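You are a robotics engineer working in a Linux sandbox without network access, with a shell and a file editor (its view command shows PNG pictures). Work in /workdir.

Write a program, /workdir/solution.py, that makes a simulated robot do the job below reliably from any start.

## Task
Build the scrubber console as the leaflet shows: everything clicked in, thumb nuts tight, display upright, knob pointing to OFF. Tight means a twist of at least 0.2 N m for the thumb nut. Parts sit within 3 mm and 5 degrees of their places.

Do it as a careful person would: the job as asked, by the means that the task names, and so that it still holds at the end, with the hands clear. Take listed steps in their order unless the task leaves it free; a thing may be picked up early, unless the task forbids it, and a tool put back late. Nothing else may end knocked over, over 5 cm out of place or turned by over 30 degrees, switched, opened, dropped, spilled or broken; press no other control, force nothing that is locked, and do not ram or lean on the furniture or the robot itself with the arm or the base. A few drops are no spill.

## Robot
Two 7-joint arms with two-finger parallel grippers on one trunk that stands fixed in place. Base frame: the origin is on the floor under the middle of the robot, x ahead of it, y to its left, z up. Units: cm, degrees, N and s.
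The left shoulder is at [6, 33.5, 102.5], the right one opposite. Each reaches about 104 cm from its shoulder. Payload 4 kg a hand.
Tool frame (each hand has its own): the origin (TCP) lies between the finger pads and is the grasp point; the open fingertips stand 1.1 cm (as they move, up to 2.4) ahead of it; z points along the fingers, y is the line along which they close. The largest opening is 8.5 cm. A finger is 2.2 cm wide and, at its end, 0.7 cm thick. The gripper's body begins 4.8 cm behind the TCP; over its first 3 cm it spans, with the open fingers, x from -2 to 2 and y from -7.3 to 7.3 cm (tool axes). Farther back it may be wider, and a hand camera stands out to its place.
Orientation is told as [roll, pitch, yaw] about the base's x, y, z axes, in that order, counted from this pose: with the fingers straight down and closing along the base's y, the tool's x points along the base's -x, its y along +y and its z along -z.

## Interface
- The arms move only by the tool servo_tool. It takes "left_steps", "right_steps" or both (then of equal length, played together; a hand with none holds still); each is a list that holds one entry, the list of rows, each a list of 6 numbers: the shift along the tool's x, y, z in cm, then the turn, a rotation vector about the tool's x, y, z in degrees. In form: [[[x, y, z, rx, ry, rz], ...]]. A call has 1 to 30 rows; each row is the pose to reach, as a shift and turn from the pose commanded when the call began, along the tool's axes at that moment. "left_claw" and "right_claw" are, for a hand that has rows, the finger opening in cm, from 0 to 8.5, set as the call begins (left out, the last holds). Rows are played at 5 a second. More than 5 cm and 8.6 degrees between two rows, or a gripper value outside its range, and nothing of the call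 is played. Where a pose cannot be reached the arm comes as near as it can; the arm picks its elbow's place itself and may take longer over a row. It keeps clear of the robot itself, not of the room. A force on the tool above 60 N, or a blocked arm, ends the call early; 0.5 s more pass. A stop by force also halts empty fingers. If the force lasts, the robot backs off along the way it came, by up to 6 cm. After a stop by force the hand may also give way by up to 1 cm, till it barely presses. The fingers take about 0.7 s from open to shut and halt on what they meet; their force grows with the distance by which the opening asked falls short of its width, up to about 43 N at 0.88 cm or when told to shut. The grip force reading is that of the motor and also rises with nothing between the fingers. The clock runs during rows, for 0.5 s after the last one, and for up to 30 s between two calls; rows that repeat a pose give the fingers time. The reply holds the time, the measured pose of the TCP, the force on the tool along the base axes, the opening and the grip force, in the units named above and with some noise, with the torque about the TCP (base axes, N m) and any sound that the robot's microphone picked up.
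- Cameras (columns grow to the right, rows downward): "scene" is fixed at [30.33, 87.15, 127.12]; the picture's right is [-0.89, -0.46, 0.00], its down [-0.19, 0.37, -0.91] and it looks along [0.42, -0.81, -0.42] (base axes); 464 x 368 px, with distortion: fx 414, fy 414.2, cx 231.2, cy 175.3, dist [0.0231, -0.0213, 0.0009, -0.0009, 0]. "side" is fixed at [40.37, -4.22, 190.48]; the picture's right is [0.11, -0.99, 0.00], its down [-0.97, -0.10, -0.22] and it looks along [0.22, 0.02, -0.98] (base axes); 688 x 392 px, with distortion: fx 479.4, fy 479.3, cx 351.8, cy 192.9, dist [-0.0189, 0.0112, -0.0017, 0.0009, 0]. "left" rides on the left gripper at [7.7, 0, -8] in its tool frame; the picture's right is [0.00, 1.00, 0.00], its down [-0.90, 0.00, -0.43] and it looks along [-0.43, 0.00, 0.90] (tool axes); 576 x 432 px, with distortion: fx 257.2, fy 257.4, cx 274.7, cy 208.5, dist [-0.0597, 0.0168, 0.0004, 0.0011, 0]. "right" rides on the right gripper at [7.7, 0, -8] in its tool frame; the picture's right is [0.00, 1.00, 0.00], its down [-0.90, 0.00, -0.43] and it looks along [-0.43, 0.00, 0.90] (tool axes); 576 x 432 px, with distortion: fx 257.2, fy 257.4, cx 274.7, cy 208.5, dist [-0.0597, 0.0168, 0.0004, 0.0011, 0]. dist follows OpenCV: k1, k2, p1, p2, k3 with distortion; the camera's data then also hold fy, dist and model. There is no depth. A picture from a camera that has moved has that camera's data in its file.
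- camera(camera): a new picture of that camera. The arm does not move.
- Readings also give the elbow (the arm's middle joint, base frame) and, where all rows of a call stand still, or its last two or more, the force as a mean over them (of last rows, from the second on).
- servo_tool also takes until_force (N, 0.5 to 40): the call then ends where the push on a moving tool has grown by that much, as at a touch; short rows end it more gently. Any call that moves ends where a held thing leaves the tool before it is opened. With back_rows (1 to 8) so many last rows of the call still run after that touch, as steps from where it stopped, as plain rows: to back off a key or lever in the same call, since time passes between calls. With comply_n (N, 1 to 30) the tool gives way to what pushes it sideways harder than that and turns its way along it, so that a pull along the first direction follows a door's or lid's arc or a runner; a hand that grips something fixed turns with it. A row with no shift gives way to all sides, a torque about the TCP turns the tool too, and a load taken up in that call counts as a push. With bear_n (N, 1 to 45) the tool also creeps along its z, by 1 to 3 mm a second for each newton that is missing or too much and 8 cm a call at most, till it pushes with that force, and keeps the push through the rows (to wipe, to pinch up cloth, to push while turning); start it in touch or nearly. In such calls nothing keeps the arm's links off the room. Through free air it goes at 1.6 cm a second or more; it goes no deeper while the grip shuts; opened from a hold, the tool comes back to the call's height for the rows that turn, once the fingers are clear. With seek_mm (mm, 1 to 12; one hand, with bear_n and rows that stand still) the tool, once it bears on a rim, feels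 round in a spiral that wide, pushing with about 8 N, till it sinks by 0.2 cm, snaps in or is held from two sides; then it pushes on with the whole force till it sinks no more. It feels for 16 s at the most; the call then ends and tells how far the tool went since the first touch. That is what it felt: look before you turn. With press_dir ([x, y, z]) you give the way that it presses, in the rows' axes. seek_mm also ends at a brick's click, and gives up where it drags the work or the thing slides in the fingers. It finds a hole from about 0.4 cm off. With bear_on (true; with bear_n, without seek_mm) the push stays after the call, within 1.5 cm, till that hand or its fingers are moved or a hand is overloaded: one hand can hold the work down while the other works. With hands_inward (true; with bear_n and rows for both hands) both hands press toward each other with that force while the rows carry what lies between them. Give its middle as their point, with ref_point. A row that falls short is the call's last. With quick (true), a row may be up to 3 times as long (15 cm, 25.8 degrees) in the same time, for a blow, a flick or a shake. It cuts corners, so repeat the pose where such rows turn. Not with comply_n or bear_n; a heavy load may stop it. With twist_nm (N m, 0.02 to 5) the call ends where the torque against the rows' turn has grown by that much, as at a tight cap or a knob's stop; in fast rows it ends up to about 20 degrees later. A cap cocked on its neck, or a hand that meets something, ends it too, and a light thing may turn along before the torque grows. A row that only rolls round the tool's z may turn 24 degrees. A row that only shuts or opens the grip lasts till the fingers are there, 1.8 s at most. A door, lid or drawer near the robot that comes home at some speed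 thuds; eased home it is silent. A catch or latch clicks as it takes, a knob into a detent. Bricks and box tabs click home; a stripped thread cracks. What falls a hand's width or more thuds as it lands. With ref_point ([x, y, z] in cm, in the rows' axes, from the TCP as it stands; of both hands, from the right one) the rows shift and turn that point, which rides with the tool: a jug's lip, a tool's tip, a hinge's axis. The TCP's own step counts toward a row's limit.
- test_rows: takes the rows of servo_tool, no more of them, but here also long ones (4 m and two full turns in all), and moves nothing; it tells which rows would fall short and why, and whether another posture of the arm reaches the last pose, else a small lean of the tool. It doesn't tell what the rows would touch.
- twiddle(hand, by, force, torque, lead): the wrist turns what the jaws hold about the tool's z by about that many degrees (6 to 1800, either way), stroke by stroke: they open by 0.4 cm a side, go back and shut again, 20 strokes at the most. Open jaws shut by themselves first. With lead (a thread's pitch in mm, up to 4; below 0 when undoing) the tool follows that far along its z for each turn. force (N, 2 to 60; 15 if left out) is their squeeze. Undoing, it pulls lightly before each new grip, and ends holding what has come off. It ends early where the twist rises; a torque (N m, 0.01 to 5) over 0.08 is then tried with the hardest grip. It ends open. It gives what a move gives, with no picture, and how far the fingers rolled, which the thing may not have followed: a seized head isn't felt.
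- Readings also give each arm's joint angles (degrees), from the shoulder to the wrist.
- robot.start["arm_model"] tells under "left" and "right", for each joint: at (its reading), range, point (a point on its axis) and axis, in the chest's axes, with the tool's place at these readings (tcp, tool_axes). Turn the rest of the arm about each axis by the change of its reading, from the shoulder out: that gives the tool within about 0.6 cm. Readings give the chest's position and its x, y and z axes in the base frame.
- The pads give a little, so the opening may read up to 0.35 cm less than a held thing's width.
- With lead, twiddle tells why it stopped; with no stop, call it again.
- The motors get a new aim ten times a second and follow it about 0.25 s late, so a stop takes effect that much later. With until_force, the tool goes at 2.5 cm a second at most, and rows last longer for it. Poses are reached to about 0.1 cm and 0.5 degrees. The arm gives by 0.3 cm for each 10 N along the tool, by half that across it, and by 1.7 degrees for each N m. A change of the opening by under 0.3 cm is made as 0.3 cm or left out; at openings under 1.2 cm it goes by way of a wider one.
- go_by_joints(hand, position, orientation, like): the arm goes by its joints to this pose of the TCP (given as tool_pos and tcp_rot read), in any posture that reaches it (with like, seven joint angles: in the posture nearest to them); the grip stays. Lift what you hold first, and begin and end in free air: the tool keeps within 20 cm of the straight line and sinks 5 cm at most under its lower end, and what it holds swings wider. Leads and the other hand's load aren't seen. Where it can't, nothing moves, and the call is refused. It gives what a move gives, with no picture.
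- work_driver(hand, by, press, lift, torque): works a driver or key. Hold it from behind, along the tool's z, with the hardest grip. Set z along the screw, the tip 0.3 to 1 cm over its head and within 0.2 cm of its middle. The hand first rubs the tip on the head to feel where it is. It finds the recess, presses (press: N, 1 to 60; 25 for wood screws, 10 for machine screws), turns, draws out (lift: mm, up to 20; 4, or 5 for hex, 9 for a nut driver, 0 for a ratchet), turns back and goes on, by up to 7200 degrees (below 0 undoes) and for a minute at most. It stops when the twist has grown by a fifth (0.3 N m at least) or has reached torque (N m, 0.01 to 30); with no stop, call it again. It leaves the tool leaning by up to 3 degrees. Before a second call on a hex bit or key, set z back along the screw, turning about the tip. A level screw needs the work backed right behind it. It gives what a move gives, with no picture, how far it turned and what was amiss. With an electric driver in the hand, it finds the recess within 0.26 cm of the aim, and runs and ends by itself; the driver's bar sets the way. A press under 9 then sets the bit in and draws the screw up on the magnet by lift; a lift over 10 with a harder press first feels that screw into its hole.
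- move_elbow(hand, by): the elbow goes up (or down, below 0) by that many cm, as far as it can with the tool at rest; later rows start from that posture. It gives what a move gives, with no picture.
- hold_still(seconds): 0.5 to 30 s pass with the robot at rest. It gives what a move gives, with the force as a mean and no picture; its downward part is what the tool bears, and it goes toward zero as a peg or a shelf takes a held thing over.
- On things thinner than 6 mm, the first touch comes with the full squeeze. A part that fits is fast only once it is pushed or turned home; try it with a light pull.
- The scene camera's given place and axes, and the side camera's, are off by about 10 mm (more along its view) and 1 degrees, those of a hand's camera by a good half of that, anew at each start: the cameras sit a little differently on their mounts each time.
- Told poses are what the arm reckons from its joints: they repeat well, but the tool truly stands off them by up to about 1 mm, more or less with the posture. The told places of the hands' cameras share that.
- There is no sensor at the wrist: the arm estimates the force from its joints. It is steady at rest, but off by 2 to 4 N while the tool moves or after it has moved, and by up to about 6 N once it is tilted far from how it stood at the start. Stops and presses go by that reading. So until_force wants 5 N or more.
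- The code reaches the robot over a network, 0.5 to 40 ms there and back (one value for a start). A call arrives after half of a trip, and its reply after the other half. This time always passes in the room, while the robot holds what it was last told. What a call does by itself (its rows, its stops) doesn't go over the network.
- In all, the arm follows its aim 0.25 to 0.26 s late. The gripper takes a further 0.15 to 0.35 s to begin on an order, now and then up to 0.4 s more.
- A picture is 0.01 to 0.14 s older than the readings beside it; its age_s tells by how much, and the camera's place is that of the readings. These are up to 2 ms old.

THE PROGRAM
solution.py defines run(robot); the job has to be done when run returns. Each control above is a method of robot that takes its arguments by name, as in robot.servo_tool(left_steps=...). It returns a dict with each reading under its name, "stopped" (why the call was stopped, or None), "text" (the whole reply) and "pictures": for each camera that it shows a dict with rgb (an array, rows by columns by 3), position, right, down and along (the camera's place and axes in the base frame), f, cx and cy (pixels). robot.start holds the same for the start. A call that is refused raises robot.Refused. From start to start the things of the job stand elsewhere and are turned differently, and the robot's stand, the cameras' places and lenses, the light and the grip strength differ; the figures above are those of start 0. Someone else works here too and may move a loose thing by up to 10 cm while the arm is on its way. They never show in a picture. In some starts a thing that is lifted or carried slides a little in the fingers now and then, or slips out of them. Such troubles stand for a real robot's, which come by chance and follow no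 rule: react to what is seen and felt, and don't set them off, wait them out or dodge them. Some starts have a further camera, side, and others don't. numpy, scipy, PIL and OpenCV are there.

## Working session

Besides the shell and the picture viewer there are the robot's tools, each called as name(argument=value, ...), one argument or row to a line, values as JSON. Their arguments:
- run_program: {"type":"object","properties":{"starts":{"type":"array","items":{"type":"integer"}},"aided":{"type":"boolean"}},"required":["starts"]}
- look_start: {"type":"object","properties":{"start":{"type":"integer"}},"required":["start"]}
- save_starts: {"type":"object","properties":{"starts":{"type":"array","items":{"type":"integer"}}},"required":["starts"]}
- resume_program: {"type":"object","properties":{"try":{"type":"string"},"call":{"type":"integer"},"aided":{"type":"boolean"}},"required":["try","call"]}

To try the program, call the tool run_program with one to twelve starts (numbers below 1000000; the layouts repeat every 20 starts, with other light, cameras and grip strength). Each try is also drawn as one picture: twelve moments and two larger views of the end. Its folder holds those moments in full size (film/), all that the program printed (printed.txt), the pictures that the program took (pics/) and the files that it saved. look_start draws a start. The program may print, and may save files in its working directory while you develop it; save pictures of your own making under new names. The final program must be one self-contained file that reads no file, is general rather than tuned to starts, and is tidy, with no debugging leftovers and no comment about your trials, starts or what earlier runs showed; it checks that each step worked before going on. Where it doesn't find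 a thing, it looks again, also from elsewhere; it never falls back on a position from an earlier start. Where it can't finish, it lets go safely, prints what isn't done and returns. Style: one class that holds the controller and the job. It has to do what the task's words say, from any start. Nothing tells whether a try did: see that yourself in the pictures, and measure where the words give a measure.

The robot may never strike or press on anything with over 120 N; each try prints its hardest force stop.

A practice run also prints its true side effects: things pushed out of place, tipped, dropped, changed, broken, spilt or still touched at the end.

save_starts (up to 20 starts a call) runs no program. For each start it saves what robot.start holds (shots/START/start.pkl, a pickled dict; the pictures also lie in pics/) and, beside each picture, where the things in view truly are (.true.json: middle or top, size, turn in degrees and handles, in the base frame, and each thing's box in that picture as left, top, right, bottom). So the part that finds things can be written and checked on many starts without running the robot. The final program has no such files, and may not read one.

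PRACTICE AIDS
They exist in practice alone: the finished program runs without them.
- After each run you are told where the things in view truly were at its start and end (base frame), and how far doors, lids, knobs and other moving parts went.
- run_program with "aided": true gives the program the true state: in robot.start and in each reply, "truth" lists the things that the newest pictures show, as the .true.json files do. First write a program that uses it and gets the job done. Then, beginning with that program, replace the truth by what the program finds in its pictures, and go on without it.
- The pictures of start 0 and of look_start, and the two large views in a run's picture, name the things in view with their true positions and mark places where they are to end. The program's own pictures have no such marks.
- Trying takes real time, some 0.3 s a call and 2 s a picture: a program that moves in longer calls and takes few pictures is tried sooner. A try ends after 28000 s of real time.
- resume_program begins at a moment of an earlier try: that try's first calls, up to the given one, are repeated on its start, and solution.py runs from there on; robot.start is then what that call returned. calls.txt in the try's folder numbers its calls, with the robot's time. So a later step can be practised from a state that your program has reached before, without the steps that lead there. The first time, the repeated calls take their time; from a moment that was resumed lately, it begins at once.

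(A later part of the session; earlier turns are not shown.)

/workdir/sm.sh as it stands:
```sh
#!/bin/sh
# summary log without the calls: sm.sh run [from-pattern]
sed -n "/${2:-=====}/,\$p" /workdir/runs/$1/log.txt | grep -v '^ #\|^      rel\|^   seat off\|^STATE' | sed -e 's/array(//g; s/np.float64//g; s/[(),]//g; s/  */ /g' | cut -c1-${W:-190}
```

```bash
cd /workdir; for s in $(seq 2012 2023); do echo "-- $s"; ./sm.sh 044_start$s | grep -E "^The |^Not|DRAG|ABORT|FAILED|TIMEOUT" | grep -v "on purpose" | cut -c1-90 | uniq -c | head -8; done
```

```text
-- 2012
      1 The white button: the fingers did not get hold of it.
-- 2013
      1 The nut: it has slipped out of the fingers.
      1 The blue button: it has slipped out of the fingers.
-- 2014
      1 The yellow fuse: the fingers did not get hold of it.
      1 The orange lens: the fingers did not get hold of it.
      1 ABORT it is not found
      1 FAILED orange lens
-- 2015
      1 The relay: it does not go into its seat.
-- 2016
-- 2017
      1 The purple lens: the fingers did not get hold of it.
-- 2018
      1 The relay: it does not go into its seat.
      1 The knob: it has slipped out of the fingers.
-- 2019
-- 2020
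-- 2021
-- 2022
      1 The relay: it does not go into its seat.
      1 The knob: it has slipped out of the fingers.
-- 2023
```

```bash
cd /workdir && ls && cat mkf.sh && wc -l src/*.py && ls runs | tail -15
```

```text
base.py
cal0.pkl
calib.py
cals.pkl
cfg.json
dev.py
ed.py
efit.py
ex1.py
ex2.py
ex3.py
ex4.py
ex5.py
exp.py
exp_drop.py
final_031.py
g1.py
lg.sh
meas.py
mk.sh
mkf.sh
mont.py
ortho_all.py
pics
prof.py
runs
sec.sh
shots
sm.sh
solution.py
src
src_bak_1020
src_bak_1030
src_bak_1300
src_bak_1450
src_bak_1715
start0
t1.py
t_big.py
t_bright.py
t_cal.py
t_cal2.py
t_cal3.py
t_cal4.py
t_close.py
t_common.py
t_det.py
t_fall.py
t_fall2.py
t_fp.py
t_gap.py
t_kn.py
t_knob.py
t_loose.py
t_one.py
t_out.py
t_ov.py
t_p.py
t_rep.py
t_res.py
t_sc.py
t_sl.py
t_slid.py
t_slips.py
t_snap.py
t_tw.py
t_v2.py
t_vac.py
v
#!/bin/sh
# final-form build
cd /workdir; cat src/a_models.py src/b_vision.py src/c_job.py src/y_run.py > solution.py; python -c "import ast;ast.parse(open('solution.py').read())"; python -m pyflakes solution.py 2>/dev/null | head; wc -l solution.py
  154 src/a_models.py
  560 src/b_vision.py
  868 src/c_job.py
    4 src/y_run.py
  161 src/z_dev.py
 1747 total
043_start2009
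043_start2010
043_start2011
044_start2012
044_start2013
044_start2014
044_start2015
044_start2016
044_start2017
044_start2018
044_start2019
044_start2020
044_start2021
044_start2022
044_start2023
```

```bash
cd /workdir && for s in 2015 2018 2022; do echo "=== $s"; ./sm.sh 044_start$s | grep -E "^The |^Not|DROPPED|DRAG|ABORT|FAILED|UNWIND|TIMEOUT"; done; cat sec.sh; cat sm.sh
```

```text
=== 2015
The relay: it does not go into its seat.
DROPPED red fuse from [71.08 43.17 74. ] at [65.96 15.87 81.16]
The red fuse: dropped on purpose.
DROPPED green fuse from [70.16 35.5 74. ] at [67.13 20.51 77.2 ]
The green fuse: dropped on purpose.
DROPPED nut from [ 75.05 -20.57 74. ] at [ 76.88 -18.4 78.62]
The nut: dropped on purpose.
DROPPED white button from [ 56.29 -33.77 74. ] at [ 59.15 -19.25 77.2 ]
The white button: dropped on purpose.
DROPPED blue button from [ 72.29 -28.36 74. ] at [ 71.48 -16.87 80.62]
The blue button: dropped on purpose.
=== 2018
DROPPED relay from [56.54 10.41 74. ] at [63.1 5.46 78.64]
The relay: dropped on purpose.
The relay: it does not go into its seat.
DROPPED purple lens from [61.02 -9.46 74. ] at [68.47 -8.03 81.96]
The purple lens: dropped on purpose.
DROPPED orange lens from [54.39 -7.69 74. ] at [64.26 8.04 79.9 ]
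The orange lens: dropped on purpose.
DROPPED blue button from [ 60.97 -29.57 74. ] at [61.68 -3.9 77.2 ]
The blue button: dropped on purpose.
The knob: it has slipped out of the fingers.
DROPPED stop button from [ 71.42 -43.39 74. ] at [ 72. -39.39 77.2 ]
The stop button: dropped on purpose.
=== 2022
The relay: it does not go into its seat.
DROPPED red fuse from [55.2 30.25 74. ] at [60.74 1.22 77.7 ]
The red fuse: dropped on purpose.
DROPPED green fuse from [54.59 25.63 74. ] at [57.52 13.36 77.21]
The green fuse: dropped on purpose.
DROPPED nut from [ 65.1 -28.29 74. ] at [ 64.47 -19.96 77.65]
The nut: dropped on purpose.
DROPPED orange lens from [ 55.93 -14.9 74. ] at [61.9 7.99 77.21]
The orange lens: dropped on purpose.
DROPPED white button from [ 60.83 -37.03 74. ] at [61.78 -8.99 77.65]
The white button: dropped on purpose.
The knob: it has slipped out of the fingers.
#!/bin/sh
./sm.sh $1 | awk -v k="$2" -v n="${3:-1}" '/^=====/{on=0; if ($0=="===== " k) {c++; if (c==n) on=1}} on' | sed -e 's/ true \[\[.*\] .*\[\(.*\)\] \(-*[0-9.]* [0-9]*\)\] [0-9.]*s$/ .../' | head -${4:-20}
#!/bin/sh
# summary log without the calls: sm.sh run [from-pattern]
sed -n "/${2:-=====}/,\$p" /workdir/runs/$1/log.txt | grep -v '^ #\|^      rel\|^   seat off\|^STATE' | sed -e 's/array(//g; s/np.float64//g; s/[(),]//g; s/  */ /g' | cut -c1-${W:-190}
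```

```bash
cd /workdir && for s in 2015 2018 2022; do echo "=== $s"; ./sm.sh 044_start$s | awk '/^===== relay/{on=1} /^===== red|^===== green|^===== .*fuse/{on=0} on' | cut -c1-170 | head -40; done
```

```text
=== 2015
===== relay
plan relay standing [55.48 18.05 74. ] yaw -120.0 lean 0.0 left head -30 tilt 16 room 1.00 0.2s
close relay [55.56 17.95 74. ] yaw -117.4 lean 0.0 true [[55.6 18.0 75.3] -117.0 0]
sight relay mid [55.57 17.95 75.29] yaw -117.3 lean 0.1 moved [ 0. -0. -0.] share 0.47 true [[55.6 18.0 75.3] -118.0 0] 
sight relay mid [78.18 5.3 79.8 ] yaw -90.1 lean 0.3 moved [ 0.07 -0. -0. ] share 0.29 true [[78.2 5.3 79.8] -91.0 1] 
sight relay mid [78.07 5.21 78.95] yaw -89.7 lean 0.3 moved [-0.01 -0. 0. ] share 0.29 true [[78.1 5.3 79.0] -90.0 1] 
===== relay
plan relay standing [70.58 22.41 74. ] yaw -72.0 lean 0.0 left head 18 tilt 20 room 1.00 1.3s
close relay [70.58 22.39 74. ] yaw -76.4 lean 0.0 true [[70.6 22.5 75.3] -77.0 0]
sight relay mid [70.61 22.4 75.29] yaw -76.4 lean 0.2 moved [ 0.03 0.01 -0.01] share 0.74 true [[70.6 22.5 75.3] -77.0 0] 
sight relay mid [74. 5.29 79.73] yaw -90.1 lean 0.2 moved [ 0.17 0. -0. ] share 0.39 true [[73.8 5.4 79.7] -90.0 0] 
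sight relay mid [73.9 5.23 78.94] yaw -90.1 lean 0.1 moved [ 0.14 -0. -0. ] share 0.56 true [[73.6 5.3 78.9] -90.0 0] 
sight relay mid [73.96 5.26 79.7 ] yaw -89.8 lean 0.0 moved [ 0.01 0. -0. ] share 0.44 true [[73.5 5.3 80.2] -89.0 19] 
sight relay mid [73.87 5.26 78.9 ] yaw -89.8 lean 0.0 moved [ 0.12 0. -0. ] share 0.44 true [[73.3 5.3 79.4] -89.0 19] 
The relay: it does not go into its seat.
study relay [70.58 22.39 75.3 ] -> 'standing' [69.13 22. 75.3 ] 'yaw 100 lean 0' fit [0.84] true [[69.1 22.1 75.3] -76.0 0]
plan relay standing [69.13 22. 74. ] yaw -80.0 lean 0.0 left head 10 tilt 24 room 1.00 0.8s
close relay [68.97 21.96 74. ] yaw -75.9 lean 0.0 true [[69.1 22.1 75.3] -76.0 0]
sight relay mid [68.98 21.96 75.3 ] yaw -76.0 lean 0.1 moved [ 0. 0. -0.] share 0.30 true [[69.1 22.1 75.3] -76.0 0] 
sight relay mid [73.94 5.26 79.72] yaw -89.9 lean 0.2 moved [ 0.11 0. -0. ] share 0.47 true [[74.0 5.4 79.7] -90.0 0] 
sight relay mid [73.72 5.2 78.94] yaw -89.9 lean 0.2 moved [-0.07 -0. -0. ] share 0.32 true [[73.9 5.4 78.9] -90.0 0] 
=== 2018
===== relay
plan relay standing [56.45 10.42 74. ] yaw -96.0 lean 0.0 left head -6 tilt 16 room 1.00 0.4s
close relay [56.54 10.41 74. ] yaw -102.2 lean 0.0 true [[56.5 10.4 75.3] -102.0 0]
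sight relay mid [56.52 10.41 75.3 ] yaw -102.3 lean 0.1 moved [-0.03 0.01 -0. ] share 0.37 true [[56.5 10.5 75.3] -102.0 0] 
DROPPED relay from [56.54 10.41 74. ] at [63.1 5.46 78.64]
The relay: dropped on purpose.
suspects relay [[63.19 5.53 75.2 ]] true [[63.1 5.5 75.3] -91.0 0 [62.4 10.4 75.3] -113.0 0] 5.3s
study relay [63.19 5.53 75.2 ] -> 'standing' [63.15 5.53 75.3 ] 'yaw 90 lean 0' fit [0.97] true [[63.1 5.5 75.3] -91.0 0]
plan relay standing [63.15 5.53 74. ] yaw -90.0 lean 0.0 left head -0 tilt 20 room 0.29 0.4s
close relay [63.14 5.55 74. ] yaw -90.9 lean 0.0 true [[63.1 5.5 75.3] -91.0 0]
sight relay mid [63.13 5.55 75.29] yaw -90.8 lean 0.1 moved [-0.02 0. -0. ] share 0.58 true [[63.1 5.5 75.3] -91.0 0] 
sight relay mid [78.23 5.38 79.75] yaw -90.4 lean 0.1 moved [ 0.02 -0. -0. ] share 0.43 true [[78.2 5.4 79.8] -90.0 0] 
sight relay mid [78.32 5.49 78.91] yaw -90.3 lean 0.1 moved [0.1 0. 0. ] share 0.43 true [[78.2 5.5 78.9] -90.0 0] 
===== relay
plan relay standing [62.51 10.43 74. ] yaw -108.0 lean 0.0 left head -18 tilt 20 room 1.00 2.1s
close relay [62.54 10.67 74. ] yaw -111.1 lean 0.0 true [[62.5 10.6 75.3] -111.0 0]
sight relay mid [62.53 10.68 75.29] yaw -111.1 lean 0.2 moved [-0.02 0.01 -0.01] share 0.74 true [[62.5 10.7 75.3] -110.0 0] 
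sight relay mid [74.15 5.38 79.74] yaw -90.6 lean 0.1 moved [ 0.13 -0. -0. ] share 0.50 true [[74.0 5.4 79.7] -90.0 0] 
sight relay mid [74. 5.34 78.88] yaw -90.0 lean 0.1 moved [ 0.2 -0. -0. ] share 0.39 true [[73.7 5.3 78.9] -89.0 0] 
sight relay mid [74.11 5.41 79.4 ] yaw -90.1 lean 0.1 moved [-0. 0. -0.29] share 0.47 true [[73.6 5.4 80.2] -90.0 19] SLID
sight relay mid [73.98 5.42 78.88] yaw -90.1 lean 0.1 moved [ 0.11 0. -0. ] share 0.53 true [[73.4 5.4 79.7] -90.0 19] 
The relay: it does not go into its seat.
study relay [62.54 10.67 75.3 ] -> 'standing' [61.32 11.17 75.3 ] 'yaw 70 lean 0' fit [0.94] true [[61.3 11.1 75.3] -111.0 0]
plan relay standing [61.32 11.17 74. ] yaw -110.0 lean 0.0 left head -20 tilt 24 room 1.00 0.8s
close relay [61.34 11.19 74. ] yaw -111.0 lean 0.0 true [[61.3 11.1 75.3] -111.0 0]
sight relay mid [61.35 11.19 75.3 ] yaw -111.2 lean 0.1 moved [ 0. -0. -0.] share 0.72 true [[61.3 11.2 75.3] -111.0 0] 
sight relay mid [74.12 5.44 79.79] yaw -90.4 lean 0.1 moved [ 0.15 -0. -0. ] share 0.61 true [[73.9 5.4 79.5] -90.0 3] 
sight relay mid [73.91 5.41 78.94] yaw -90.5 lean 0.2 moved [-0.02 -0. 0. ] share 0.56 true [[73.7 5.4 78.7] -90.0 3] 
=== 2022
===== relay
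plan relay standing [53.91 8.3 74. ] yaw -84.0 lean 0.0 left head 6 tilt 16 room 1.00 0.9s
close relay [53.9 8.32 74. ] yaw -90.9 lean 0.0 true [[54.0 8.3 75.3] -91.0 0]
sight relay mid [53.89 8.32 75.3 ] yaw -90.9 lean 0.1 moved [-0. 0. -0.] share 0.42 true [[54.0 8.3 75.3] -91.0 0] 
sight relay mid [78.09 5.37 79.8 ] yaw -90.5 lean 0.1 moved [-0.02 -0. 0. ] share 0.23 true [[78.3 5.3 79.2] -91.0 9] 
sight relay mid [78.04 5.33 79.04] yaw -90.1 lean 0.0 moved [ 0.02 -0. -0. ] share 0.33 true [[78.2 5.3 78.4] -90.0 9] 
sight relay mid [78.15 5.31 79.79] yaw -90.3 lean 0.0 moved [-0.01 0. -0. ] share 0.42 true [[78.3 5.3 79.3] -90.0 9] 
sight relay mid [78.05 5.27 79.03] yaw -90.4 lean 0.1 moved [-0.05 -0. 0. ] share 0.29 true [[78.3 5.2 78.5] -90.0 9] 
The relay: it does not go into its seat.
study relay [53.9 8.32 75.3 ] -> 'standing' [54. 8.31 75.3 ] 'yaw 90 lean 0' fit [0.86] true [[54.1 8.3 75.3] -90.0 0]
plan relay standing [54. 8.31 74. ] yaw -90.0 lean 0.0 left head 0 tilt 36 room 1.00 0.8s
close relay [53.98 8.32 74. ] yaw -89.7 lean 0.0 true [[54.1 8.3 75.3] -90.0 0]
sight relay mid [53.96 8.32 75.3 ] yaw -89.6 lean 0.0 moved [-0.02 -0. -0. ] share 1.00 true [[54.1 8.3 75.3] -89.0 0] 
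sight relay mid [78.03 5.35 79.3 ] yaw -90.3 lean 0.3 moved [ 0.01 -0. -0.47] share 1.00 true [[78.1 5.3 79.7] -90.0 0] SLID
sight relay mid [78.02 5.27 78.87] yaw -90.3 lean 0.3 moved [ 0.06 -0. -0. ] share 1.00 true [[78.1 5.2 79.3] -90.0 0] 
===== relay
plan relay standing [59.12 13.92 74. ] yaw -108.0 lean 0.0 left head -18 tilt 20 room 1.00 3.8s
close relay [59.15 13.93 74. ] yaw -102.6 lean 0.0 true [[59.2 14.0 75.3] -102.0 0]
sight relay mid [59.17 13.93 75.29] yaw -102.6 lean 0.1 moved [ 0.02 -0. -0.01] share 0.32 true [[59.2 13.9 75.3] -103.0 0] 
sight relay mid [73.84 5.36 79.69] yaw -90.4 lean 0.1 moved [-0.02 0. 0. ] share 0.21 true [[73.9 5.4 79.7] -91.0 0] 
sight relay mid [73.94 5.2 78.83] yaw -90.0 lean 0.1 moved [ 0.09 -0. -0. ] share 0.44 true [[73.9 5.2 78.9] -90.0 0] 
```

```bash
cd /workdir && sed -n 1,440p src/c_job.py
```

```text
# ---------------------------------------------------------------- the job

def grip(width, low, ahead=0.4, headings=range(-90, 91, 10)):
    """A part is gripped where it has this width, from one of the headings.

    The pads' lowest corner is then low over the part's foot and ahead behind its middle.
    """
    return Record(width=width, low=low, ahead=ahead, headings=headings)


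def task(kind, carrier, at, z, entry, hold, rests=None):
    """One part to fit. Its seat is at (at, z) on the carrier, and its guide begins entry above that.

    It clicks into the seat, or else the hand leaves it when it rests no higher than this above the seat.
    """
    return Record(kind=kind, shape=SOLIDS[kind], carrier=carrier, seat=pose((*at, z)), entry=entry, grip=hold,
                  rests=rests, origin=None, frame=None, done=False)


def leaflet():
    tasks = [task('board', 'housing', (0, 0), BOSS_Z, 1.2, grip(3.42, 1.0, 0.7, [0]), rests=0.35)]
    tasks += [task('relay', 'board', at, 0.5, 0.8, grip(2.8, 1.05, 0.6, (-90, 0, 90))) for at in SOCKETS]
    tasks += [task(colour + ' fuse', 'board', at, 0.5, 0.8, grip(2.2, 1.05, 0.6, [0])) for colour, at in HOLDERS.items()]
    tasks += [task('fascia', 'housing', (0, 0), RIM_Z, 1.6, grip(4.2, 0.72, 0.25), rests=0.4)]
    tasks += [task('nut', 'fascia', at, PLATE, 1.0, grip(2.7, 0.4), rests=0.78) for at in STUDS]
    tasks += [task(colour + ' lens', 'fascia', at, -0.6, 1.2, grip(2.1, 1.35)) for colour, at in LENS_HOLES.items()]
    tasks += [task('display', 'fascia', WINDOW, -0.4, 1.0, grip(3.4, 1.15, 0.0, (-90, 90)), rests=0.78)]
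    tasks += [task(colour + ' button', 'fascia', at, -0.6, 1.2, grip(2.9, 1.35)) for colour, at in BUTTON_HOLES.items()]
    tasks += [task('knob', 'fascia', SHAFT, 0.78, 1.22, grip(3.0, 0.4))]
    tasks += [task('stop button', 'fascia', COLLAR, -0.2, 1.9, grip(3.8, 2.5))]
    return tasks


SIDES = {'left': 1, 'right': -1}
OPEN, SPARE = 8.5, 1.0
NUT_TURNS, NUT_PITCH, NUT_TWIST = 6, 0.1, 0.22
LOOK_TILT, TRAVEL_Z, CARRY_STEP, CLEARANCE = 25.5, 87.5, 2.2, 1.2
TILTS = range(-30, 61, 10)
SURVEY = ((56, 12, 104), (56, 36, 104), (76, 38, 104))
REACH, MOST_SLACK, OUT_OF_REACH = ARM_LENGTH - 1.0, 43, 1000
UP = np.array([0, 0, 1.0])


def toppled(part):
    """Whether a part is the display and lies on its long side, where no grip can turn it upright."""
    return part.kind == 'display' and abs(part.frame[2, 1]) > 0.7


class Setback(Exception):
    """A step that went wrong."""


class ConsoleBuilder:
    """The controller and the job.

    A loose part is 'standing' on the bench, 'unsure' once something may have upset it, and 'fallen'
    when a close look has shown that it does not stand free.
    """

    def __init__(self, robot):
        self.robot, self.reading = robot, robot.start
        chest, axes = (np.array(robot.start[key]) for key in ('chest position', 'chest axes'))
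        self.shoulder = {hand: chest + robot.start['arm_model'][hand]['point'][1] @ axes for hand in SIDES}
        self.mount = {hand: np.eye(4) for hand in SIDES}
        self.aim = {hand: self.tool(hand) for hand in SIDES}
        self.posture = {}
        self.housing = {}
        self.tasks = leaflet()
        self.loose = []
        self.busy = None
        self.held = None
        self.tried = []
        self.foiled = 0
        self.lost_at = None
        self.upset = False
        self.clicked = False

    # ------------------------------------------------------------ moving

    def tool(self, hand):
        frame = pose(self.reading[hand + '_tool_pos'])
        frame[:3, :3] = Rotation.from_euler('xyz', self.reading[hand + '_tcp_rot'], degrees=True).as_matrix()
        return frame @ np.diag([-1.0, 1, -1, 1])

    def width(self, hand):
        return self.reading[hand + '_width']

    def play(self, hand, path, opening=None, **options):
        """Takes the tool through the poses of a path; tells whether it got to the end without a stop."""
        if opening is not None:
            options[hand + '_claw'] = float(opening)
        while path:
            steps = [inverse(self.aim[hand]) @ frame for frame in path[:30]]
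            turns = [np.linalg.norm(turn_of(step)) for step in steps]
            count = next((i for i, turn in enumerate(turns) if turn > 160), len(steps))
            rows = [np.r_[step[:3, 3], turn_of(step)].tolist() for step in steps[:count]]
            self.reading = self.robot.servo_tool(**{hand + '_steps': [rows]}, **options)
            self.clicked |= any(word in self.reading['text'] for word in ('snap', 'click'))
            stopped = self.reading['stopped'] or ('out of reach' if 'out of reach' in self.reading['text'] else None)
            self.aim[hand] = self.tool(hand) if stopped else path[count - 1]
            if self.held and ('left the tool' in (stopped or '') or self.width(hand) < self.held.width - 0.7):
                self.lost_at = (self.tool(hand) @ self.held.hold)[:3, 3]
                self.release(hand)
                raise Setback('it has slipped out of the fingers')
            if stopped:
                return False
            path = path[count:]
        return True

    def move(self, hand, *goals, step=4.5, turn=7.5, rest=1, **options):
        """Moves along straight lines through the goals, and then rests for some rows."""
        path = [self.aim[hand]]
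        for goal in goals:
            path += between(path[-1], goal, step, turn)
        return self.play(hand, path[1:] + path[-1:] * rest, **options)

    def set_fingers(self, hand, opening):
        self.play(hand, [self.aim[hand]], opening)

    def slack(self, hand, tool):
        """How much further the arm could stretch than this pose asks."""
        reach = REACH - 0.05 * max(0, -tilt_of(tool))
        return reach - np.linalg.norm(carry(tool, (0, 0, -WRIST_BACK)) - self.shoulder[hand])

    def within_reach(self, hand, tool):
        """The pose, drawn back towards the shoulder if it is too far out."""
        back = (self.shoulder[hand] - tool[:3, 3]) * (1, 1, 0)
        return shifted(tool, back / np.linalg.norm(back) * max(0, -1.1 * self.slack(hand, tool)))

    def at_height(self, hand, tool, z):
        return self.within_reach(hand, shifted(tool, UP * (z - tool[2, 3])))

    def glide(self, hand, *goals, roughly=False, **options):
        """Moves through free air, and mends the reckoning of the commanded pose; friction hides small errors."""
        arrived = self.move(hand, *goals, rest=2, **options)
        error = inverse(self.aim[hand]) @ self.tool(hand)
        share = 0.3 if np.linalg.norm(error[:3, 3]) < 0.15 else 1.0
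        self.aim[hand] = self.aim[hand] @ pose(share * error[:3, 3], share * turn_of(error))
        if self.reading['stopped'] or not (arrived or roughly):
            raise Setback(f'the {hand} hand was stopped on its way: {self.reading["stopped"] or "out of reach"}')

    def travel(self, hand, goal, **options):
        """Takes an empty hand up, across and down to a pose, once the other is out of the way."""
        if self.busy not in (None, hand):
            self.park(self.busy)
        self.busy = hand
        if self.reading[hand + '_joint angles'][5] < -45 and tilt_of(self.aim[hand]) < 42:
            self.unwind(hand)
        ways = [self.at_height(hand, way, TRAVEL_Z) if way[2, 3] < TRAVEL_Z else way for way in route(self.aim[hand], goal)]
        self.glide(hand, *ways, goal, **options)

    def unwind(self, hand):
        """Brings an arm whose wrist has flipped over back to its usual posture."""
        for z in (90, 96, 102):
            self.move(hand, self.at_height(hand, self.aim[hand], z))
        self.reading = self.robot.go_by_joints(hand=hand, **self.posture[hand])
        self.aim[hand] = self.tool(hand)

    def carry_path(self, hand, stops):
        """The tool's way through some poses, with the held part a little above all that lies under it."""
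        things = self.obstacles(hand)
        points = np.r_[gripper_points(self.held.width), carry(self.held.hold, SOLIDS[self.held.part.kind].hull)]
        path = stops[:1] + [tool for leg in zip(stops, stops[1:]) for tool in between(*leg, CARRY_STEP, 7.5)]
        heights = [tool[2, 3] + rise(carry(tool, points), things, 2.5, BENCH_Z + 2.0) + CLEARANCE for tool in path]
        heights[0], heights[-1] = max(heights[0], stops[0][2, 3] + 1.5), max(heights[-1], stops[-1][2, 3])
        heights = np.minimum(np.maximum.accumulate(heights), np.maximum.accumulate(heights[::-1])[::-1])
        return [self.at_height(hand, *way) for way in zip(path, heights)]

    def bring(self, hand, goal, gates=()):
        """Carries the held part to a pose of the tool; if there are gates, by the one that keeps it lowest."""
        here = self.aim[hand]
        ways = [route(here, gate) + [goal] for gate in gates] or [route(here, goal)]
        path = min((self.carry_path(hand, stops) for stops in ways),
                   key=lambda path: sum(((tool @ self.held.hold)[2, 3] - BENCH_Z - 2) ** 2 for tool in path))
        self.glide(hand, *between(here, shifted(here, UP * CLEARANCE), 0.5, 7.5), *path, goal, step=CARRY_STEP)

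    def park(self, hand):
        self.busy = None
        self.travel(hand, shifted(attitude(0, LOOK_TILT), (50, 45 * SIDES[hand], 100)))
        self.busy = None

    def turn_hands_out(self):
        """Turns both hands so that their cameras face away from the robot."""
        for hand, side in SIDES.items():
            way = side * np.sign(self.reading[hand + '_joint angles'][6])
            self.move(hand, *[shifted(attitude(180 + turn * way, 0), (50, 40 * side, 102)) for turn in (60, 180)])
            self.posture[hand] = {name: self.reading[f'{hand}_{key}'] for name, key in
                                  (('position', 'tool_pos'), ('orientation', 'tcp_rot'), ('like', 'joint angles'))}

    # ------------------------------------------------------------ looking

    def look(self, hand):
        view = make_view(self.robot.camera(camera=hand)['pictures'][hand], self.mount[hand])
        view.hidden = gripper_mask(view, self.width(hand), 3 if hand in self.housing else 16)
        return view

    def look_from(self, hand, x, y, z, heading=0, tilt=LOOK_TILT):
        """A view with the camera at a place; y and the heading are mirrored for the right hand.

        Close to the robot the tool is tilted less, so that the arm need not fold up.
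        """
        side = SIDES[hand]
        for tilt in np.arange(tilt, -5, -4):
            tool = shifted(attitude(heading * side, tilt) @ pose(-CAMERA_ON_TOOL[:3, 3]), (x, y * side, z))
            if self.slack(hand, tool) < MOST_SLACK - 3:
                break
        tool = self.within_reach(hand, tool)
        if hand in self.housing:
            tool = shifted(tool, UP * max(0, rise(carry(tool, gripper_points(OPEN)), self.obstacles(hand), 2) + 2))
        self.travel(hand, tool, opening=OPEN, roughly=True)
        return self.look(hand)

    def look_at(self, hand, point, place):
        """A view of a point from a place."""
        tilt = LOOK_TILT + np.degrees(np.arctan2(point[0] - place[0], place[2] - point[2]))
        return self.look_from(hand, place[0], place[1] * SIDES[hand], place[2], 0, np.clip(tilt, 5, 32))

    def inspect(self, hand):
        """A view of the console from above."""
        return self.look_from(hand, 75, 0, 99, -15)

    def find_bearings(self, hand):
        """Finds the housing and, from it, how this hand's camera truly sits."""
        views, sightings = [], []
        for place in ((73, 0, 100, 10), (76, 3, 96, -70), (66, 3, 104, -20, 45), (78, 6, 99, -25, 12),
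                      (72, 8, 108, 0), (74, -4, 104, -40, 35), (68, 0, 110, 20, 30)):
            view = self.look_from(hand, *place)
            sighting = find_housing(view)
            if sighting is not None:
                views.append(view)
                sightings.append(sighting)
            if len(views) >= 4:
                mount, housing, share = calibrate(views, sightings)
                if share > 0.8:
                    self.mount[hand], self.housing[hand] = mount, housing
                    return
        raise Setback('the housing is not found')

    def follow_housing(self, hand):
        """Measures the housing anew, since it has a little play in its jig."""
        kind = 'fascia' if 'fascia' in [t.kind for t in self.tasks if t.done] else 'housing'
        before = self.carrier_frame(hand, kind)
        frame, share = refine(self.inspect(hand), SOLIDS[kind], before, (0.2, 0.2, 0.02, 0.02, 0.02, 0.5))
        if share > 0.6:
            self.housing = {side: frame @ inverse(before) @ self.housing[side] for side in SIDES}

    def carrier_frame(self, hand, kind):
        if kind == 'housing':
            return self.housing[hand]
        return self.housing[hand] @ next(t.frame for t in self.tasks if t.kind == kind)

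    def console(self, hand):
        """The jig, the housing and what is fitted so far, as (solid, pose) pairs from the bottom up."""
        housing = self.housing[hand]
        fitted = [(t.shape, housing @ t.frame) for t in self.tasks if t.frame is not None]
        inside = [t.kind for t in self.tasks].index('fascia')
        return [(JIG, housing), *fitted[:inside], (WALLS, housing), *fitted[inside:]]

    def obstacles(self, hand, but=None):
        return self.console(hand) + [(SOLIDS[part.kind], part.frame) for part in self.loose if part is not but]

    def off_console(self, point):
        """How far a point lies outside the housing; below 0 inside it."""
        return beside(carry(inverse(self.housing['left']), [point]), SOLIDS['housing'].blocks[0].outline)[0]

    # ------------------------------------------------------------ finding a part

    def notice(self, hand, view):
        """Notes the parts on the bench in a view in place of what was known of them, and returns them."""
        view = Record(**{**vars(view), 'hidden': view.hidden.copy()})
        for thing in self.console(hand):
            hide(view, *thing)
        known = [part for part in self.loose if not vacant(view, part)]
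        found = spot(view, [t.kind for t in self.tasks if t.frame is None], known)
        for new in found:
            near = 0.8 + 0.15 * SOLIDS[new.kind].radius
            same = [old for old in self.known(new.kind, 'standing') if apart(old.frame[:, 3], new.frame[:, 3]) < near]
            new.state = 'standing' if same or not self.upset else 'unsure'
            new.score = max(part.score for part in [new] + same)
        self.loose = found + [part for part in known if not any(overlap(part, new) for new in found)]
        return found

    def known(self, kind, state):
        return [part for part in self.loose if part.kind == kind and part.state == state]

    def forget(self, part):
        self.loose = [other for other in self.loose if other is not part]

    def doubt(self, part):
        """Keeps no more of a part than its place, till it is looked at again."""
        shape = SOLIDS[part.kind]
        if lean_of(part.frame) > 30:
            part.frame = pose(middle_of(shape, part.frame) - UP * shape.size[2] / 2)
        part.state, self.upset = 'unsure', True

    def astray(self, kind):
        """Whether a part of this kind is neither fitted nor known to stand on the bench."""
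        return len(self.known(kind, 'standing')) < sum(t.kind == kind and t.frame is None for t in self.tasks)

    def strangeness(self, hand, view, kind):
        """Each pixel's misfit to all that is accounted for while a part of this kind is sought."""
        parts = [part for part in self.loose if part.state == 'standing' or (part.kind != kind and self.astray(part.kind))]
        return unexplained(view, self.console(hand) + [(SOLIDS[part.kind], part.frame) for part in parts])

    def suspects(self, hand, view, kind):
        """The points on the bench or the console where a view may show a part of this kind, however it lies."""
        shape, behind = SOLIDS[kind], self.strangeness(hand, view, kind)
        if kind in PLATES:
            return patches(view, shape, [shape.colour], behind, BENCH_Z + 3)[:2]
        deck = max(frame[2, 3] + PLATE for thing, frame in self.console(hand) if thing.radius > 9)
        colours = {b.colour for b in shape.blocks}
        points = [point for level in (BENCH_Z, deck) for point in patches(view, shape, colours, behind, level + 1.2)[:8]
                  if (self.off_console(point) < 0) == (level == deck)]
        return strays(view, shape, behind, points)[:2]

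    def study(self, kind, point):
        """Takes a close look at what lies at a point, as a part of this kind; its score tells how well that fits."""
        hand, shape = 'left' if point[1] > 0 else 'right', SOLIDS[kind]
        if kind in PLATES:
            view = self.look_at(hand, point, (point[0] - 4, point[1], 104))
            frame, share = find_plate(view, shape, self.strangeness(hand, view, kind))
            return Record(kind=kind, frame=frame, state='fallen', score=share - 0.1)
        away = (point - self.housing[hand][:3, 3]) * (1, 1, 0)
        distance = self.off_console(point)
        middle = point + away * (-0.5 if distance < 0 else max(0, 6 - distance) / np.linalg.norm(away))
        views = [self.look_at(hand, point, middle + offset) for offset in ((6, 0, 17), (-4, 7, 17), (-4, -7, 17))]
        frame, fit = examine(views, [self.strangeness(hand, view, kind) for view in views], shape, point)
        things = self.console(hand) + [(SOLIDS[p.kind], p.frame) for p in self.loose if p.kind in PLATES]
        sunk = rise(carry(frame, shape.hull), things, -0.25)
        frame = shifted(frame, UP * np.clip(sunk, -0.6, 0.6))
        free = gaps(carry(frame, shape.corners), things, 2).min() > 1.5 and frame[2, 3] < BENCH_Z + 0.3
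        standing = free and lean_of(frame) < 10 and abs(self.askew(shape, frame)) < 65
        dark_on_dark = shape.colour == 'black' and distance < 0
        return Record(kind=kind, frame=frame, state='standing' if standing else 'fallen',
                      score=fit + 0.35 * dark_on_dark - 0.3 * max(0, sunk - 0.7))

    def accept(self, part):
        """Notes a part that was studied, in place of what was unsure there."""
        middle, near = middle_of(SOLIDS[part.kind], part.frame), SOLIDS[part.kind].radius + 1
        self.loose = [part] + [other for other in self.loose
                               if other.state == 'standing' or apart(other.frame[:, 3], middle) > near]

    def lookouts(self):
        """Ever more views, first of the place where a part was lost."""
        if self.lost_at is not None:
            x, y, _ = self.lost_at
            hand = 'left' if y > 0 else 'right'
            yield hand, self.look_from(hand, x - 5, abs(y), 100)
            yield hand, self.inspect(hand)
        for places in (SURVEY, ((66, 0, 108), (54, 54, 104), (74, 54, 104), (82, 20, 102))):
            for hand, place in product(sorted(SIDES, key=lambda side: side != self.busy), places):
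                yield hand, self.look_from(hand, *place)

    def locate(self, kind):
        """A loose part of this kind; if one has gone astray, then that one. A poor likeness is the last resort."""
        lookouts, studied, likenesses = self.lookouts(), [], []
        points = [self.lost_at] if kind in PLATES and self.lost_at is not None else []
        while self.astray(kind) and not self.known(kind, 'fallen'):
            points += [middle_of(SOLIDS[kind], part.frame) for part in self.known(kind, 'unsure')]
            point = next((p for p in points if all(apart(p, other) > 2.5 for other in studied)), None)
            if point is not None:
                studied.append(point)
                likenesses.append(self.study(kind, point))
                if likenesses[-1].score > 0.65:
                    self.accept(likenesses.pop())
                continue
            hand, view = next(lookouts, (None, None))
            if view is None:
                for part in sorted(likenesses, key=lambda part: part.score)[-1:]:
                    if part.score > 0.42:
                        self.accept(part)
                break
            self.notice(hand, view)
            points = self.suspects(hand, view, kind)
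        parts = self.known(kind, 'fallen') or self.known(kind, 'standing')
        if not parts:
            raise Setback('it is not found')
        return max(parts, key=lambda part: part.score)

    # ------------------------------------------------------------ planning

    def askew(self, shape, frame):
        """How far an upright part is turned from the way it will sit, as far as that shows."""
        return wrap(yaw_of(frame) - yaw_of(self.housing['left']), shape.symmetry) if shape.symmetry else 0

    def square_up(self, part):
        """Turns a standing part's frame, as far as the part looks the same, towards the way it will sit."""
        yaw = yaw_of(self.housing['left']) + self.askew(SOLIDS[part.kind], part.frame)
        part.frame = pose(part.frame[:3, 3], (0, 0, yaw))

    def cost(self, hand, tool, points, things):
        """How poor a pose of the tool is to work in. What was tried before is poorer."""
        slack = min(self.slack(hand, shifted(tool, UP * z)) for z in (0, 4))
        if not 0 < slack < MOST_SLACK:
            return OUT_OF_REACH + abs(slack)
        outward = tool[:2, 3] - self.shoulder[hand][:2]
        aside = wrap(yaw_of(tool) - np.degrees(np.arctan2(outward[1], outward[0])))
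        across = max(0, -SIDES[hand] * tool[1, 3] - 20)
        repeats = sum(apart(tool[:, 3], old[:, 3]) < 1.5 and np.trace(tool[:3, :3].T @ old[:3, :3]) > 2.9 for old in self.tried)
        strain = 0.5 * max(0, 1.5 - slack) + (aside / 80) ** 2 + (across / 6) ** 2
        return crowding(carry(tool, points), things) + strain + 2 * repeats

    def plan_fitting(self, hand, task, hold):
        """The best way for a part that is held like this to come to its seat: its cost and its pose on the seat."""
        seat = self.carrier_frame(hand, task.carrier) @ task.seat
        if task.kind == 'display':
            ways = [(0.1 * lean, pose((0, 0, 0.7), (lean, 0, 0)) @ pose((0, 0, -0.5))) for lean in range(11)]
        elif task.shape.symmetry:
            ways = [(0, np.eye(4))]
        else:
            ways = [(0, pose(turn=(0, 0, heading - yaw_of(seat @ inverse(hold))))) for heading in range(-80, 81, 10)]
        points, things = gripper_points(task.grip.width + SPARE), self.console(hand)
        return min(((extra + self.cost(hand, seat @ way @ inverse(hold), points, things), way) for extra, way in ways),
                   key=lambda option: option[0])

    def cheapest(self, options):
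        cost, *choice = min(options, key=lambda option: option[0], default=[OUT_OF_REACH])
        if cost >= OUT_OF_REACH:
            raise Setback('it is out of reach')
        return choice

    def plan_grasp(self, task, part):
        """The hand for a part, and its pose in the part's frame."""
        points, options = gripper_points(task.grip.width + SPARE), []
        for hand, tilt in product(SIDES, range(12, 41, 4)):
            things, fitting = self.obstacles(hand, but=part), None
            for heading in task.grip.headings:
                grasp = grip_pose(task.grip, heading, tilt)
                if fitting is None or task.shape.symmetry:
                    fitting = self.plan_fitting(hand, task, inverse(grasp))[0]
                if fitting < OUT_OF_REACH:
                    cost = fitting + self.cost(hand, part.frame @ grasp, points, things)
                    options.append((cost + ((tilt - 18) / 16) ** 2 + 0.2 * (hand != self.busy), hand, grasp))
        return self.cheapest(options)

    def pinches(self, part):
        """The ways to pinch a small part however it lies: by its faces, or askew to them so that it will swing round."""
        shape, turned = SOLIDS[part.kind], part.frame[:3, :3]
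```

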